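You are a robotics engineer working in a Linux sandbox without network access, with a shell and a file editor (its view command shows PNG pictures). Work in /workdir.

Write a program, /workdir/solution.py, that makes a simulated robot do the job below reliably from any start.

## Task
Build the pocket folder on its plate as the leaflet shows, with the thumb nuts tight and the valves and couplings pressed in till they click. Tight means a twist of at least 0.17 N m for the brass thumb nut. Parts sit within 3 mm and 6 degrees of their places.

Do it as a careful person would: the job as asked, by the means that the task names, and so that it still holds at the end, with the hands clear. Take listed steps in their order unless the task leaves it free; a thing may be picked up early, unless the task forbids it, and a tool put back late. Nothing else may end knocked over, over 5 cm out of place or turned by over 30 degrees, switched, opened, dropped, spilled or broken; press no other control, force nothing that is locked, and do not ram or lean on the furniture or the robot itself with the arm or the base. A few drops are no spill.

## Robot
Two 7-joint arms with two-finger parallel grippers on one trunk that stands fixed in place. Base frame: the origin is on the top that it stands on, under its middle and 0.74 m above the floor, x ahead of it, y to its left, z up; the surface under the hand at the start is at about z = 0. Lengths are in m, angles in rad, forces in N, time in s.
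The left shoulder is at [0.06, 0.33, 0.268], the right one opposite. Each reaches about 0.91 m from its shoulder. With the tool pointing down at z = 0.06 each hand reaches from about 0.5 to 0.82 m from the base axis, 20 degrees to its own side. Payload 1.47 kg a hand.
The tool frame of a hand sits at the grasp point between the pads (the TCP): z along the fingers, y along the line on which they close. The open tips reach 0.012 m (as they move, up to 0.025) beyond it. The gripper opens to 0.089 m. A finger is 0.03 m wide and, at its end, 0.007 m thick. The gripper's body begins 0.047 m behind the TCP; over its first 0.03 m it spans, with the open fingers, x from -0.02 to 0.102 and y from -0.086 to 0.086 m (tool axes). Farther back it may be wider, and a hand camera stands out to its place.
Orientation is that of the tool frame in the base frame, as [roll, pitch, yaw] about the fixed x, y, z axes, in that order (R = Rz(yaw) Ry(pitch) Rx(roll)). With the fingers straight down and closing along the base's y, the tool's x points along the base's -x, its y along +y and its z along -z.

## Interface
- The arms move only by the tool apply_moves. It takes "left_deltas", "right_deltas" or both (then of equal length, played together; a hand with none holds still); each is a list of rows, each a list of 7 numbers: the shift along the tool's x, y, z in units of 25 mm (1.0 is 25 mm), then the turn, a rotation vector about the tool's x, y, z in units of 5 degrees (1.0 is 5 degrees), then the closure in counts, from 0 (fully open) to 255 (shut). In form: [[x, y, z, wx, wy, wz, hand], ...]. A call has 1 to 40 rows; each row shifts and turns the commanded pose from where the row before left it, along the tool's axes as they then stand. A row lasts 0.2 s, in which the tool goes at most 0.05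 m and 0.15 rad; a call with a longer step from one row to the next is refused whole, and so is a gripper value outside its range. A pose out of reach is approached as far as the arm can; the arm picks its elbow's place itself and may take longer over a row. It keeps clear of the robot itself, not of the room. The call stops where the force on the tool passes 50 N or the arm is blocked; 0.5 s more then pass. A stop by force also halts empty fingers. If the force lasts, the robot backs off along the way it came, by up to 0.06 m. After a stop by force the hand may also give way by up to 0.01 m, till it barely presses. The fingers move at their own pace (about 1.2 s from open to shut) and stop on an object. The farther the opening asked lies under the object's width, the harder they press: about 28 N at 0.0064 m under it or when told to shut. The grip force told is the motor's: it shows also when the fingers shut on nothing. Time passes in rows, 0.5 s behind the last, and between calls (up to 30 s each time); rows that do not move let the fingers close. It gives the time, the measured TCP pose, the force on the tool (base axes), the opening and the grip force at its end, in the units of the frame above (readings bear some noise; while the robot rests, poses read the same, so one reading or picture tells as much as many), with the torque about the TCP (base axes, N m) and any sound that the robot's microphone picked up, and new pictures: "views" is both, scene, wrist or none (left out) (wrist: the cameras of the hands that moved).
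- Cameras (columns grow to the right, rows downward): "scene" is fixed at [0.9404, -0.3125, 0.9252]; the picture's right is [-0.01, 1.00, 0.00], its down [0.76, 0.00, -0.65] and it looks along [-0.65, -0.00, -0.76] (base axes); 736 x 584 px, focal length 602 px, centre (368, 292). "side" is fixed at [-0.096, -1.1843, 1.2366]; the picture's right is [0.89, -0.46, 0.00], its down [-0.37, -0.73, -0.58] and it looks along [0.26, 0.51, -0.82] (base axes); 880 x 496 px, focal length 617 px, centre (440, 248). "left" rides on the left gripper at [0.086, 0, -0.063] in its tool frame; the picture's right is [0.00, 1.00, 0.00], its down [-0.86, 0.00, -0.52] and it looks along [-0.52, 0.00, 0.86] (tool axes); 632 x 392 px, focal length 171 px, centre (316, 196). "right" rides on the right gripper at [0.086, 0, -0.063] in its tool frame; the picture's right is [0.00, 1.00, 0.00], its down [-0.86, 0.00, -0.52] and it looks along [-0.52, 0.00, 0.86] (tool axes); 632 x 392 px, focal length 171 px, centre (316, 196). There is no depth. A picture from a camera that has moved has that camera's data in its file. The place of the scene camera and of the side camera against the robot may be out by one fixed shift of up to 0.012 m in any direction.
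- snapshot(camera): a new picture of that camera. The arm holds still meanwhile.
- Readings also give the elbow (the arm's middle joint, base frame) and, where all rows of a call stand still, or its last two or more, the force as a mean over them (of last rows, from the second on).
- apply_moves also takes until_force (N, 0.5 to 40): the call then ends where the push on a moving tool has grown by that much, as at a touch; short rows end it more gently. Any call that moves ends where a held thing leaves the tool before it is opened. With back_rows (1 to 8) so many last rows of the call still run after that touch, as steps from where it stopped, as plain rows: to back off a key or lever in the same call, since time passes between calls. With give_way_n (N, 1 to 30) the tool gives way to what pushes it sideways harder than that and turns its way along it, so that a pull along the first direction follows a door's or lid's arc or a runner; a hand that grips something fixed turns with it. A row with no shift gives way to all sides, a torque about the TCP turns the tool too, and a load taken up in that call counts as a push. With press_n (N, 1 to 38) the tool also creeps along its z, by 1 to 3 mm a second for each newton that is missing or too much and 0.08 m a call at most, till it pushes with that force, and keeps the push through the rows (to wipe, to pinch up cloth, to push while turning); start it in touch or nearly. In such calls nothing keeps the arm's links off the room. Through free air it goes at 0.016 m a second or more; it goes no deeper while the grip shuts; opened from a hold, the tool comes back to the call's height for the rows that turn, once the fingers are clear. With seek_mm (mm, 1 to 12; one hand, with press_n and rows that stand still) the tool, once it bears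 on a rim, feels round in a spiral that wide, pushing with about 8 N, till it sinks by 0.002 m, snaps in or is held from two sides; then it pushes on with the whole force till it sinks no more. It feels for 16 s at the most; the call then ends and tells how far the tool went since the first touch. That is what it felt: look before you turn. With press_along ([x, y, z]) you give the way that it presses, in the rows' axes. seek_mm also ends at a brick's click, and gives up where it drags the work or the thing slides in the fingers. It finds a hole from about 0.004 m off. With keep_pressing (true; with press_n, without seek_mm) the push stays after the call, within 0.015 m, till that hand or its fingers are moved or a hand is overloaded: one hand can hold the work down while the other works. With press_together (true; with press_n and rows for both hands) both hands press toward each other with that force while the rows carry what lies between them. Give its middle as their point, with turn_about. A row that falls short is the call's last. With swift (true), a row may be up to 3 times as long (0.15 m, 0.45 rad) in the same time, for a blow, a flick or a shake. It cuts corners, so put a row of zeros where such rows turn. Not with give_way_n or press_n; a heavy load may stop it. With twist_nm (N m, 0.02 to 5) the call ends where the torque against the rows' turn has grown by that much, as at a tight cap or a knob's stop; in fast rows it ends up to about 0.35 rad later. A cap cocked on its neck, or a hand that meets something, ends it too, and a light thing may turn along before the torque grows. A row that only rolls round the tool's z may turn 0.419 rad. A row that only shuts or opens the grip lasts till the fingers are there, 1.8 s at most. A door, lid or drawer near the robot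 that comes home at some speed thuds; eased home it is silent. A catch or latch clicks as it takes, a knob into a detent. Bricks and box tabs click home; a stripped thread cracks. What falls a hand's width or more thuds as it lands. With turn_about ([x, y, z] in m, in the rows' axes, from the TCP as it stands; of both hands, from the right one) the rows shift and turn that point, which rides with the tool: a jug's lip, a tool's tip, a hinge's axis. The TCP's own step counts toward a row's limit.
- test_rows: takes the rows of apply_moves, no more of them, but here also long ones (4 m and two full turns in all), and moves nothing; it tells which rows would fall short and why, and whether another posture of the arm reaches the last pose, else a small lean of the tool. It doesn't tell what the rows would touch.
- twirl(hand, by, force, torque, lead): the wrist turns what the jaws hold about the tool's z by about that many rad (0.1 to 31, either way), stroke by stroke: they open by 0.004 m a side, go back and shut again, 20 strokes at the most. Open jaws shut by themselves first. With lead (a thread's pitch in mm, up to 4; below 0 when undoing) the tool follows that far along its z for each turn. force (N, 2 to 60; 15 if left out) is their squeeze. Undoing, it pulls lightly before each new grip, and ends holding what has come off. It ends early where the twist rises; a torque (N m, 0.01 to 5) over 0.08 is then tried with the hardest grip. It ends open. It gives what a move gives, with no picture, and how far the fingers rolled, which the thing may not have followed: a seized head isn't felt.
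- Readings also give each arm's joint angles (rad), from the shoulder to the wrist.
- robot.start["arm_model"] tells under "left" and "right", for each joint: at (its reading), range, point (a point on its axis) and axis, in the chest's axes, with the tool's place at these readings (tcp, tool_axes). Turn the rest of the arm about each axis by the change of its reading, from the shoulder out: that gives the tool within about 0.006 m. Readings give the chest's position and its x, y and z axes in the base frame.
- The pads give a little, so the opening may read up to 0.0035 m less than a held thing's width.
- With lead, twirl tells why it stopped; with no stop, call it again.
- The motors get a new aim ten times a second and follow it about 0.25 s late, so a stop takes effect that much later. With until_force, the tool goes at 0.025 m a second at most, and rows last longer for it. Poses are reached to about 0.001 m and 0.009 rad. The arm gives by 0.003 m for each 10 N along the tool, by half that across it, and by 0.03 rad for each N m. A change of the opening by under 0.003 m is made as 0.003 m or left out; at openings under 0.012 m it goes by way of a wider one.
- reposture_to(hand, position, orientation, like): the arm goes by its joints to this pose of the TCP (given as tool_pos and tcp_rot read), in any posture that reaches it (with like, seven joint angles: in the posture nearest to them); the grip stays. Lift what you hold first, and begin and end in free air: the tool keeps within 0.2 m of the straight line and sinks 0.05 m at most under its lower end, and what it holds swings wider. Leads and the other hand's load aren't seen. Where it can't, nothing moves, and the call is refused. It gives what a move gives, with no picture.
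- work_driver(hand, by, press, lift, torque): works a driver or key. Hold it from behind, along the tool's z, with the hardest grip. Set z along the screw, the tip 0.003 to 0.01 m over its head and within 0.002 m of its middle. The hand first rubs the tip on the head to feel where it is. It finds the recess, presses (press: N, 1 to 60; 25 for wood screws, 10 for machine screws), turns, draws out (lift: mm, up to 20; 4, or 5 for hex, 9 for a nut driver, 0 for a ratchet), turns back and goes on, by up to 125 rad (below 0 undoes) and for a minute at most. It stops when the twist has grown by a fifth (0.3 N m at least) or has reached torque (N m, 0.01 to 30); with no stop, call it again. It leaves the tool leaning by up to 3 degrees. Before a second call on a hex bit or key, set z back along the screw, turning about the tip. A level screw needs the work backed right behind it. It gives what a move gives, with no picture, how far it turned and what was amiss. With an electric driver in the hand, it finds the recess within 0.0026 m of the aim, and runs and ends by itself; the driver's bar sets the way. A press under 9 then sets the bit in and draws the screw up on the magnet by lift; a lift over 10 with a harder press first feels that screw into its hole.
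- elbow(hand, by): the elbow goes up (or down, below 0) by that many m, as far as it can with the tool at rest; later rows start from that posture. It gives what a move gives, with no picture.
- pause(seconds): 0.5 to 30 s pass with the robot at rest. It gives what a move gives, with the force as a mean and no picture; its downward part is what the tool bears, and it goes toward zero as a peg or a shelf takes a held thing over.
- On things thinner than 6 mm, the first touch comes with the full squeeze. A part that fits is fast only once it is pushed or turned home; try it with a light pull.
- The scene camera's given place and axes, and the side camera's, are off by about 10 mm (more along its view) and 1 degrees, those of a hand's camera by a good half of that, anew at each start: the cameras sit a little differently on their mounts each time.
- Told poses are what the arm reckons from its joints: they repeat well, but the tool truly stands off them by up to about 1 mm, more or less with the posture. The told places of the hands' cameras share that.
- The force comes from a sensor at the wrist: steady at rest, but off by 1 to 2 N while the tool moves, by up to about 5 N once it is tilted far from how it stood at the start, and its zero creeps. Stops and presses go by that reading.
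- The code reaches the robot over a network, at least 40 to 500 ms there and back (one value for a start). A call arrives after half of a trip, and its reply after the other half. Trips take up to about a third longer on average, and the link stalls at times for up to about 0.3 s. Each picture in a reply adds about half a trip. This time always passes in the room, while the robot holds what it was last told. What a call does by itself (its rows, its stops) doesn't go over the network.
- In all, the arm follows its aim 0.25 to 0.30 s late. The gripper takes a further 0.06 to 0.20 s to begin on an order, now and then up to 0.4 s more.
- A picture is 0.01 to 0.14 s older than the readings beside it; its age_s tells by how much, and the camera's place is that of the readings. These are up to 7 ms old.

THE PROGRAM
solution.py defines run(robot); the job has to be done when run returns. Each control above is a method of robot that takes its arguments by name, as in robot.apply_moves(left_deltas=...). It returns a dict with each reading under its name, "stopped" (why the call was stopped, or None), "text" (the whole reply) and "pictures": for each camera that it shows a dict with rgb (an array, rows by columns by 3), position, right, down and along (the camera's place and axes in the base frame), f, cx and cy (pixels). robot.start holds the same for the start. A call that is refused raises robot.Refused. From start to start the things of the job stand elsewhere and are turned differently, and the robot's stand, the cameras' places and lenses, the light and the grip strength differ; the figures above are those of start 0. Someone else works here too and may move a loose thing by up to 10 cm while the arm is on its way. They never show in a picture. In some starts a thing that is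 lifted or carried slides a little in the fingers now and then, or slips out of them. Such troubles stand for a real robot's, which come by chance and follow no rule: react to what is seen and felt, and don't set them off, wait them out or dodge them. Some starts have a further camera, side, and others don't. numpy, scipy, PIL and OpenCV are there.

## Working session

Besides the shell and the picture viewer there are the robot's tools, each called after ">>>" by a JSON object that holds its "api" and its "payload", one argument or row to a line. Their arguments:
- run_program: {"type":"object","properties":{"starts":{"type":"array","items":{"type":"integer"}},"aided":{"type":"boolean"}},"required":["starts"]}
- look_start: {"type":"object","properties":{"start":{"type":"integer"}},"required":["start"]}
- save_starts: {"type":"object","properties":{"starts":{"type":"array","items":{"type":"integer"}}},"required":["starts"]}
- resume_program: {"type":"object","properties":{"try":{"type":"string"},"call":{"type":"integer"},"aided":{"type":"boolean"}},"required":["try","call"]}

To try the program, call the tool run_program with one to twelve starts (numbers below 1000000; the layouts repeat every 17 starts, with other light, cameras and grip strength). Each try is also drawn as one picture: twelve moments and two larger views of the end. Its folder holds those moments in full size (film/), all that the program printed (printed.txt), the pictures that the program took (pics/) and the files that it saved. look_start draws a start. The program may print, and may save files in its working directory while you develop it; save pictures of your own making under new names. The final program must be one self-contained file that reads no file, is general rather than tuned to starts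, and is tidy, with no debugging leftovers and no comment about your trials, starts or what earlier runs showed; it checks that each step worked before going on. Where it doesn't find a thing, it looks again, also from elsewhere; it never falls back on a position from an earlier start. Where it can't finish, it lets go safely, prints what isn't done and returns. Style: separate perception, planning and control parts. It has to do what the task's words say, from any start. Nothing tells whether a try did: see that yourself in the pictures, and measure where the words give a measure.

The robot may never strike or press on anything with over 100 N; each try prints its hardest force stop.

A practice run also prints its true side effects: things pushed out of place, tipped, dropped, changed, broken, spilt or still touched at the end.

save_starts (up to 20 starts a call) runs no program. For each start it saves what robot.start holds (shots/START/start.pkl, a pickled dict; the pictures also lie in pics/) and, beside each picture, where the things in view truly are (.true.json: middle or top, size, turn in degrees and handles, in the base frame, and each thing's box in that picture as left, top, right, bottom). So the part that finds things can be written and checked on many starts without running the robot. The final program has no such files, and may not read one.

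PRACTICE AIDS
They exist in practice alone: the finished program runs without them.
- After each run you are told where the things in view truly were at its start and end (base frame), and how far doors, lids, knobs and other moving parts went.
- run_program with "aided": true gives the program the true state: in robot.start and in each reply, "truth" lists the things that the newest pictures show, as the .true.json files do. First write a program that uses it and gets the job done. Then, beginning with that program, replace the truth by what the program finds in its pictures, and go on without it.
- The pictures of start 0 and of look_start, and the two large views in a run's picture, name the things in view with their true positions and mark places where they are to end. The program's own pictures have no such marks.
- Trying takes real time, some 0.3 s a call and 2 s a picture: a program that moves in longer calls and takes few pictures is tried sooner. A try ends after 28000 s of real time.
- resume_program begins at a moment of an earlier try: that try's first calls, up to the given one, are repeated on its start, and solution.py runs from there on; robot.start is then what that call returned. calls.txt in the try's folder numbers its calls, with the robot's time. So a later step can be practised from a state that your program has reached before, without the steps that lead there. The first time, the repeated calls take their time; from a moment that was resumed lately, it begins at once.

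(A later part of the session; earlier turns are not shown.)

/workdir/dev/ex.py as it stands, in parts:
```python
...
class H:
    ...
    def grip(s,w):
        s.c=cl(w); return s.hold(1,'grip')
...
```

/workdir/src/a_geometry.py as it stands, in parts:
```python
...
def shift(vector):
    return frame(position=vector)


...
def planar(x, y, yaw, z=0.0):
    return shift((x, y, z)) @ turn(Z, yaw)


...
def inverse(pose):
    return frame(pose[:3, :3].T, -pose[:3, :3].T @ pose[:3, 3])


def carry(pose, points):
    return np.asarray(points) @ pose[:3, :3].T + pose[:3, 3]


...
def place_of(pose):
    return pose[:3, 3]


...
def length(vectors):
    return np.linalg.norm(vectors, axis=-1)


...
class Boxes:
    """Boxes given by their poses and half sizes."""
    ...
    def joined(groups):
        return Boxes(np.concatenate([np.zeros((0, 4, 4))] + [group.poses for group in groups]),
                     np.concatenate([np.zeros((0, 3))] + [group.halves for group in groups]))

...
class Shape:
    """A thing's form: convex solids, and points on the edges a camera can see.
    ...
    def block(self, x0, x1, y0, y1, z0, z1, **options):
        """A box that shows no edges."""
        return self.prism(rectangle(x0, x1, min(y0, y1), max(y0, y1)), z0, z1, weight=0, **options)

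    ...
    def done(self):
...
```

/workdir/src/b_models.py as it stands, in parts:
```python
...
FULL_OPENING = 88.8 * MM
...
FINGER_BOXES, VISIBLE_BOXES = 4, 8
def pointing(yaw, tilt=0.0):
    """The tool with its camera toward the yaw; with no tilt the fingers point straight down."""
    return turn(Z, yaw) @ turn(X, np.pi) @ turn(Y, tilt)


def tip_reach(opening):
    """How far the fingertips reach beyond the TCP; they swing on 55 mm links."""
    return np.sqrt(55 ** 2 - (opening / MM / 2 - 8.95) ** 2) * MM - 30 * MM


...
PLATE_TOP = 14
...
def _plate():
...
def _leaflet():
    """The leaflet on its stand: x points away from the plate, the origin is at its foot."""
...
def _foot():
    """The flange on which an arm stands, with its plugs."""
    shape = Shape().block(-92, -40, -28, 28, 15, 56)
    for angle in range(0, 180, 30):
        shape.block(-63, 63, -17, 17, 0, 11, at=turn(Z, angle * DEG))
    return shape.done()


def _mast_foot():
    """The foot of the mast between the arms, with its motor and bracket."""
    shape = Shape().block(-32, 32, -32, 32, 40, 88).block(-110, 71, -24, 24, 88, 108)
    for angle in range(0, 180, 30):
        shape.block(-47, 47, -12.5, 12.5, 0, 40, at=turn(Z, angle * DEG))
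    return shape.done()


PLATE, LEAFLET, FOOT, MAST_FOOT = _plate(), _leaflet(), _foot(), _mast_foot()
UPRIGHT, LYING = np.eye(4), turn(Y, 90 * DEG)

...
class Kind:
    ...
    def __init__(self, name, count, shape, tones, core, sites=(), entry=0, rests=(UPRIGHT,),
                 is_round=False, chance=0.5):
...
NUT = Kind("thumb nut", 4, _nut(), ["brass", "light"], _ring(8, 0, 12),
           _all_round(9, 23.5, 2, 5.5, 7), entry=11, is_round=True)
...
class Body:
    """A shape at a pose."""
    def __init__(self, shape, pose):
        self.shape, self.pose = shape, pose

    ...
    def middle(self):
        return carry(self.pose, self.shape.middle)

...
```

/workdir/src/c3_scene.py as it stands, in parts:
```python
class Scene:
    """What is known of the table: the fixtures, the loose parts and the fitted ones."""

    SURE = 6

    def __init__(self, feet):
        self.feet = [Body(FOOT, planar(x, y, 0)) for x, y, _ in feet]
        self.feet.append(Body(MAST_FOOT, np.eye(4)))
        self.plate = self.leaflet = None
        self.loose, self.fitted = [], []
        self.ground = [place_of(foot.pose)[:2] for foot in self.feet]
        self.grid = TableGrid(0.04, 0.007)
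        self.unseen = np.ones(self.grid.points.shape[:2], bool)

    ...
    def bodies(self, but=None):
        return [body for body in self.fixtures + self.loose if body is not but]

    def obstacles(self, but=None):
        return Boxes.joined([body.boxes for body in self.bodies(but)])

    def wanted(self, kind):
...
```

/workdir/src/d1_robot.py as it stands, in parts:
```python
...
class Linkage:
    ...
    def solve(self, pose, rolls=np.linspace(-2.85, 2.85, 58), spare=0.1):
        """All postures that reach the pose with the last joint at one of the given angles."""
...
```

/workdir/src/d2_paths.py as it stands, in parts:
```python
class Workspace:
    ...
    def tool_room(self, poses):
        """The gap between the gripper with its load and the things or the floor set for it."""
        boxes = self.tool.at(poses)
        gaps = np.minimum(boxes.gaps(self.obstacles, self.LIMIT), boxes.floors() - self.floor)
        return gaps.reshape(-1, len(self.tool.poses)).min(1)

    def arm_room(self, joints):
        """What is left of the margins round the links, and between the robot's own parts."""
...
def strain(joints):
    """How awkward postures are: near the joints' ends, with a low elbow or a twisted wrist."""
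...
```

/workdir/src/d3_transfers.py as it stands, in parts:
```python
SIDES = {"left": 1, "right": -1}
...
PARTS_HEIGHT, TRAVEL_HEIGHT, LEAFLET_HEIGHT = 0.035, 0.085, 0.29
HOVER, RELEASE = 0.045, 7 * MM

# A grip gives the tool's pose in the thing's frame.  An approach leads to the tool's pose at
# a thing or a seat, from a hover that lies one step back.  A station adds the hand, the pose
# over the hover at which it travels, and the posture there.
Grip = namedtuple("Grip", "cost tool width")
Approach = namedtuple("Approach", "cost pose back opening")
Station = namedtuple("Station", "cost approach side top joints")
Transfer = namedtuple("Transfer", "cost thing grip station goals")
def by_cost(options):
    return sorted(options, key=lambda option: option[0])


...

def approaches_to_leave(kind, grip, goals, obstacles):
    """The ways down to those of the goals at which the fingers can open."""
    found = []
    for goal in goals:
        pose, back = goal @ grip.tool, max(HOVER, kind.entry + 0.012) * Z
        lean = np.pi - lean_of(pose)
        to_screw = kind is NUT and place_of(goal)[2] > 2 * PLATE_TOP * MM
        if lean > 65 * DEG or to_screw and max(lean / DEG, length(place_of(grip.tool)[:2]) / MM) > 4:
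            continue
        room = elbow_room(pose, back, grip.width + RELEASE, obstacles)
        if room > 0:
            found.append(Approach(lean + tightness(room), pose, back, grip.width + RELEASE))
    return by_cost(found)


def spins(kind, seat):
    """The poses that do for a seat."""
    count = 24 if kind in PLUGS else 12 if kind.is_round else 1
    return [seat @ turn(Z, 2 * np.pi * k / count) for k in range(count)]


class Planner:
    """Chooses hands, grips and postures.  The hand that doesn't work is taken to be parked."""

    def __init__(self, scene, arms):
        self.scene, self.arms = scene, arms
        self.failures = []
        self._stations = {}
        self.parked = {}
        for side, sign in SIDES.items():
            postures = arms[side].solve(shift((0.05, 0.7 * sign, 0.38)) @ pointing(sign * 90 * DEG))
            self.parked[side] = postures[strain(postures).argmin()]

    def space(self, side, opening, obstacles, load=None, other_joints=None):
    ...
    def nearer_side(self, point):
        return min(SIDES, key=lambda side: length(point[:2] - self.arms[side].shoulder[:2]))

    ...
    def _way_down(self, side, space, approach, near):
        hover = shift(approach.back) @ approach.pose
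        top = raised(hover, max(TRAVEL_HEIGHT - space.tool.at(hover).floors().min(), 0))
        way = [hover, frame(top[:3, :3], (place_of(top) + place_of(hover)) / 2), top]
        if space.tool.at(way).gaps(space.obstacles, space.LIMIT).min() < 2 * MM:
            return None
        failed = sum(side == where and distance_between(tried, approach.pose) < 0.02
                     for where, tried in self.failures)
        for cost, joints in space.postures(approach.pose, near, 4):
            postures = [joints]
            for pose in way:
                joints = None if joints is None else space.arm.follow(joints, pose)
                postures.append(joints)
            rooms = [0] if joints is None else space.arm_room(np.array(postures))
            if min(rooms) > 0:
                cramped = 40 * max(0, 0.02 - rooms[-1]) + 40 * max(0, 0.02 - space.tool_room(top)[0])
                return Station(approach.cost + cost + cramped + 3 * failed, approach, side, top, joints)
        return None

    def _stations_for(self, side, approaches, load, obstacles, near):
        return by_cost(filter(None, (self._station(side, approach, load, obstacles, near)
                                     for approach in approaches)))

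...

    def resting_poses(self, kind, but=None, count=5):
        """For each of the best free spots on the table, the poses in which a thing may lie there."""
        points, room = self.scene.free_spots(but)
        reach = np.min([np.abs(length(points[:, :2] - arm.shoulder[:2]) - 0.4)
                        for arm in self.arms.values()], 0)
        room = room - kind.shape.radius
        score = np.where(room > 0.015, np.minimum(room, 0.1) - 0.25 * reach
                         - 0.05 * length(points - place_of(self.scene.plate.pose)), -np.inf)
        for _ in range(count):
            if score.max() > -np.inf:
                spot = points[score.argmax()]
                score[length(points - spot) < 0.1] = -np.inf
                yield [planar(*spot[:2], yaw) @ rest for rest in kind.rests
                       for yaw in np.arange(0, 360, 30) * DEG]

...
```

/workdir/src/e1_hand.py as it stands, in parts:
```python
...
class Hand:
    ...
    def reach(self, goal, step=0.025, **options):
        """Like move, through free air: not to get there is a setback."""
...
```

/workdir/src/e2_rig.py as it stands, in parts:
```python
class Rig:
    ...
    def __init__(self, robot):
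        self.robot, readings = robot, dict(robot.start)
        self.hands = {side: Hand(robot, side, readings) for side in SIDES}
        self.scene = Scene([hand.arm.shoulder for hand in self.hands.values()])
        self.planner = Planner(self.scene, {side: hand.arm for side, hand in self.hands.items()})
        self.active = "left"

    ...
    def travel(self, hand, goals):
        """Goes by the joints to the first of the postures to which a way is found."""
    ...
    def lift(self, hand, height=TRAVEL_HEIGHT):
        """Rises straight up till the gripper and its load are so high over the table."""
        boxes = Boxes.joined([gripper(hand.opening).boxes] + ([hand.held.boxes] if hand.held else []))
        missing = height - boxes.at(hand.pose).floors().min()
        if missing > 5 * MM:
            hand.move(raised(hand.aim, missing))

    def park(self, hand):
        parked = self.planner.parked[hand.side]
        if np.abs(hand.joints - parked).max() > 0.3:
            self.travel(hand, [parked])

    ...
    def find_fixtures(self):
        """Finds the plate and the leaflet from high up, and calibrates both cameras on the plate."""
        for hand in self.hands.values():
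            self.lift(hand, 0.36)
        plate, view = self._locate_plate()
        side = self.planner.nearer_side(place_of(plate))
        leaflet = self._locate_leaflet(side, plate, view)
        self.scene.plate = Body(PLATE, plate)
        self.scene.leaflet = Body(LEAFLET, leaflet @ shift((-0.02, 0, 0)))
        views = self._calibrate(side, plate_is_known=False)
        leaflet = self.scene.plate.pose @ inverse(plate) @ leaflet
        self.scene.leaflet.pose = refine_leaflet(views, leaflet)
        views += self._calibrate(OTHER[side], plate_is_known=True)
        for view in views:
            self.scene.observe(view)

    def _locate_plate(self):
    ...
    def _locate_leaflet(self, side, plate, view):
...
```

```bash
cd /workdir; cp -r src bak/src2; grep -h -i "heard" runs/0*/printed.txt | cut -c1-300 | sort | uniq | head -8; python - <<'E'
import re
def sub(path, old, new, count=1):
    s=open(path).read(); assert old in s, (path, old); open(path,'w').write(s.replace(old,new,count))
b='/workdir/src/b_models.py'
sub(b,'''PLATE, LEAFLET, FOOT, MAST_FOOT = _plate(), _leaflet(), _foot(), _mast_foot()
''','''def _surroundings():
    """Where furniture may stand round the table, in the frame of the plate at its middle."""
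    shape = Shape().block(520, 1500, -1500, 1500, -500, 1500)
    for side in (1, -1):
        shape.block(420, 1500, side * 560, side * 1500, -500, 1500)
        shape.block(-900, 1500, side * 780, side * 1500, -500, 220)
    return shape.done()


PLATE, LEAFLET, FOOT, MAST_FOOT = _plate(), _leaflet(), _foot(), _mast_foot()
SURROUNDINGS = _surroundings()
''')
c='/workdir/src/c3_scene.py'
sub(c,'''        return Boxes.joined([body.boxes for body in self.bodies(but)])
''','''        room = [Body(SURROUNDINGS, self.plate.pose)] if self.plate else []
        return Boxes.joined([body.boxes for body in self.bodies(but) + room])
''')
sub(c,'''        likely = (away < radius) * np.exp(-(away / radius) ** 2) * (points[..., 0] > -0.1) \\
''','''        on_table = (np.abs(carry(inverse(self.plate.pose), points))[..., :2] < self.HALF_TABLE).all(-1)
        likely = on_table * np.exp(-(away / radius) ** 2) \\
''')
sub(c,'''    SURE = 6
''','''    SURE = 6
    HALF_TABLE = (0.42, 0.68)
''')
d='/workdir/src/d3_transfers.py'
sub(d,'''    def __init__(self, scene, arms):
        self.scene, self.arms = scene, arms
        self.failures = []
        self._stations = {}
        self.parked = {}
        for side, sign in SIDES.items():
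            postures = arms[side].solve(shift((0.05, 0.7 * sign, 0.38)) @ pointing(sign * 90 * DEG))
            self.parked[side] = postures[strain(postures).argmin()]
''','''    def __init__(self, scene, arms, parked):
        self.scene, self.arms, self.parked = scene, arms, parked
        self.failures = []
        self._stations = {}

    def choose_parking(self):
        """Has each arm wait turned outward, as far back as its surroundings need."""
        for side, arm in self.arms.items():
            space = self.space(side, FULL_OPENING, self.scene.obstacles())
            for yaw in SIDES[side] * np.array([90, 115, 140]) * DEG:
                pose = planar(*arm.shoulder[:2], yaw) @ shift((0.37, 0, 0.38)) @ pointing(0)
                if space.tool_room(pose)[0] >= space.LIMIT:
                    break
            postures = arm.solve(pose)
            self.parked[side] = postures[strain(postures).argmin()]
''')
sub(d,'''        to_screw = kind is NUT and place_of(goal)[2] > 2 * PLATE_TOP * MM
        if lean > 65 * DEG or to_screw and max(lean / DEG, length(place_of(grip.tool)[:2]) / MM) > 4:
            continue
''','''        if lean > 65 * DEG:
            continue
''')
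sub(d,'''def approaches_to_leave(kind, grip, goals, obstacles):''','''def approaches_to_leave(kind, grip, goals, obstacles):''')
sub(d,'''    def resting_poses(self''','''    def turnings(self, nut, postures):
        """The stations from which a nut can be turned, each with how far the hand may roll either way."""
        self._stations.clear()
        obstacles = self.scene.obstacles(but=nut)
        tool = shift((0, 0, NUT_GRIP + tip_reach(NUT_WIDTH))) @ pointing(0)
        approaches = [Approach(0, pose @ tool, HOVER * Z, NUT_WIDTH + 10 * MM)
                      for pose in spins(NUT, shift(place_of(nut.pose)))]
        found = []
        for side, near in postures.items():
            space = self.space(side, NUT_WIDTH + 10 * MM, obstacles)
            for station in self._stations_for(side, approaches, None, obstacles, near):
                rolls = np.arange(1, 7) * 0.2
                joints = station.low + np.outer(np.r_[rolls, -rolls], np.eye(7)[6])
                gaps = space.tool.at(space.arm.tool(joints)).gaps(obstacles, space.LIMIT)
                free = (space.arm_room(joints) > 3 * MM) & (np.abs(joints[:, 6]) < 2.8) \\
                    & (gaps.reshape(len(joints), -1)[:, :FINGER_BOXES].min(1) > MM) \\
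                    & (gaps.reshape(len(joints), -1)[:, FINGER_BOXES:].min(1) > 8 * MM)
                roll = 0.2 * np.cumprod(free.reshape(2, -1).all(0)).sum()
                found += [(station.cost + 1.5 / roll, station, roll)] if roll else []
        return [option[1:] for option in by_cost(found)]

    def resting_poses(self''')
sub(d,'''Station = namedtuple("Station", "cost approach side top joints")''','''Station = namedtuple("Station", "cost approach side joints low")''')
sub(d,'''A station adds the hand, the pose
# over the hover at which it travels, and the posture there.''','''A station adds the hand, its posture
# over the hover at the height at which it travels, and its posture at the approach's end.''')
sub(d,'''                return Station(approach.cost + cost + cramped + 3 * failed, approach, side, top, joints)''',
'''                return Station(approach.cost + cost + cramped + 3 * failed, approach, side, joints,
                               postures[0])''')
sub(d,'''HOVER, RELEASE = 0.045, 7 * MM
''','''HOVER, RELEASE = 0.045, 7 * MM
NUT_WIDTH, NUT_GRIP = 23.5 * MM, 3.5 * MM
''')
e='/workdir/src/e2_rig.py'
sub(e,'''        self.planner = Planner(self.scene, {side: hand.arm for side, hand in self.hands.items()})
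''','''        self.planner = Planner(self.scene, {side: hand.arm for side, hand in self.hands.items()},
                               self.postures)
''')
sub(e,'''            self.lift(hand, 0.36)
        plate, view = self._locate_plate()
        side = self.planner.nearer_side(place_of(plate))
        leaflet = self._locate_leaflet(side, plate, view)
        self.scene.plate = Body(PLATE, plate)
''','''            self.lift(hand, 0.36)
        self.planner.parked = self.postures
        plate, view = self._locate_plate()
        self.scene.plate = Body(PLATE, plate)
        self.planner.choose_parking()
        side = self.planner.nearer_side(place_of(plate))
        leaflet = self._locate_leaflet(side, plate, view)
''')
sub(e,'''    def park(self, hand):''','''    def arrive(self, hand, stations):
        """Brings a hand to the hover of the first station to which a way is found."""
        station = stations[self.travel(hand, [station.joints for station in stations])]
        hand.reach(shift(station.approach.back) @ station.approach.pose)
        return station

    def park(self, hand):''')
E
cat dev/p1.py; sed -n 1,30p runs/018_start37/calls.txt
```

```text
 297.5 right press [358.2 105.7  66.2] F [-0.5, -4.6, 35.7] T [-0.58, 0.03, 0.05] w 0.0139 28.3  None ['heard: snap']
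 309.7 right press25 [358.  104.5  66.9] F [-0.1, -3.6, 24.6] T [-0.35, -0.03, 0.07] w 0.0139 27.7  None ['heard: snap']
heard: snap
exec(open('/workdir/dev/lib.py').read())
KN={k.name:k for k in KINDS}
def world(k):
    W=pickle.load(open(f'/workdir/data/world{k}.pkl','rb')); arms={s:Linkage(s,W['start']) for s in SIDES}
    sc=Scene([a.shoulder for a in arms.values()]); sc.plate=Body(PLATE,W['plate']); sc.leaflet=Body(LEAFLET,W['leaflet'])
    sc.loose=[Thing(KN[n],T,1,MM,50) for n,T in W['things']]; sc.ground+=[t.middle[:2] for t in sc.loose]
    return sc,Planner(sc,arms)
ORDER_=[(TEMPLATE,None,TEMPLATE_SEAT)]+[(k,None,s) for k,s in zip((LONG_BAR,SHORT_BAR,SHORT_BAR,LONG_BAR),BAR_SEATS)]+[(CYLINDER,None,s) for s in CYLINDER_SEATS]+[(NUT,5+i,NUT_SEAT) for i in range(4)]+[(VALVE,5+i,VALVE_SEAT) for i in range(4)]+[(MANIFOLD,None,MANIFOLD_SEAT),(RED_COUPLING,17,RED_SEAT),(GREEN_COUPLING,17,GREEN_SEAT)]
def desc(p):
    P=p.station.pose; return '%s c%.1f tilt%.0f op%.0f at %s'%(p.side[0],p.cost,np.degrees(np.arcsin(P[2,0])),(p.opening-p.grip.width)/MM,np.round(p.thing.middle[:2],2))
if __name__=='__main__':
  for k in map(int,sys.argv[1:]):
    sc,pl=world(k); post=dict(pl.parked); out=[]; T0=time.time()
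    for kind,base,seat in ORDER_:
        S=(sc.plate if base is None else sc.fitted[base]).pose@seat; goals=spins(kind,S); t=time.time(); txt=''
        things=sc.at_hand(kind)
        if not things: txt='missing'
        else:
            p=pl.transfer(things,goals,post)
            if not p:
                p=pl.relay(things,goals,post)
                if p:
                    txt='RELAY '+desc(p)+' -> '; st=pl.placings(p.side,Thing(kind,inverse(p.grip.tool)),p.grip.width,p.goals,p.station.joints)[0]
                    p.thing.pose=st.pose@inverse(p.grip.tool); p=pl.transfer(things,goals,post)
            if p: txt+=desc(p); sc.loose.remove(p.thing); post=dict(pl.parked); post[p.side]=p.station.joints
            else: txt+='NO PLAN '+str([np.round(t_.middle,3) for t_ in things]); sc.loose.remove(things[0])
        sc.fitted.append(Thing(kind,S))
        if os.environ.get('V') or 'RELAY' in txt or 'NO' in txt or (p and p.cost>7): print(k,kind.name,txt,'%.1fs'%(time.time()-t),flush=True)
    print(k,'total %.0f'%(time.time()-T0))
1 1.7 s apply_moves
2 3.5 s apply_moves
3 6.0 s reposture_to
4 8.6 s reposture_to
5 11.5 s reposture_to
6 12.9 s apply_moves
7 13.2 s snapshot
8 15.7 s reposture_to
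9 17.1 s apply_moves
10 17.3 s snapshot
11 21.2 s reposture_to
12 22.6 s apply_moves
13 22.9 s snapshot
14 25.3 s reposture_to
15 26.7 s apply_moves
16 26.9 s snapshot
17 29.3 s reposture_to
18 30.7 s apply_moves
19 30.9 s snapshot
20 37.8 s reposture_to
21 39.1 s apply_moves
22 39.4 s snapshot
23 42.4 s reposture_to
24 45.6 s reposture_to
25 49.0 s reposture_to
26 50.8 s reposture_to
27 52.7 s reposture_to
28 54.9 s apply_moves
29 55.1 s snapshot
30 56.9 s reposture_to
```

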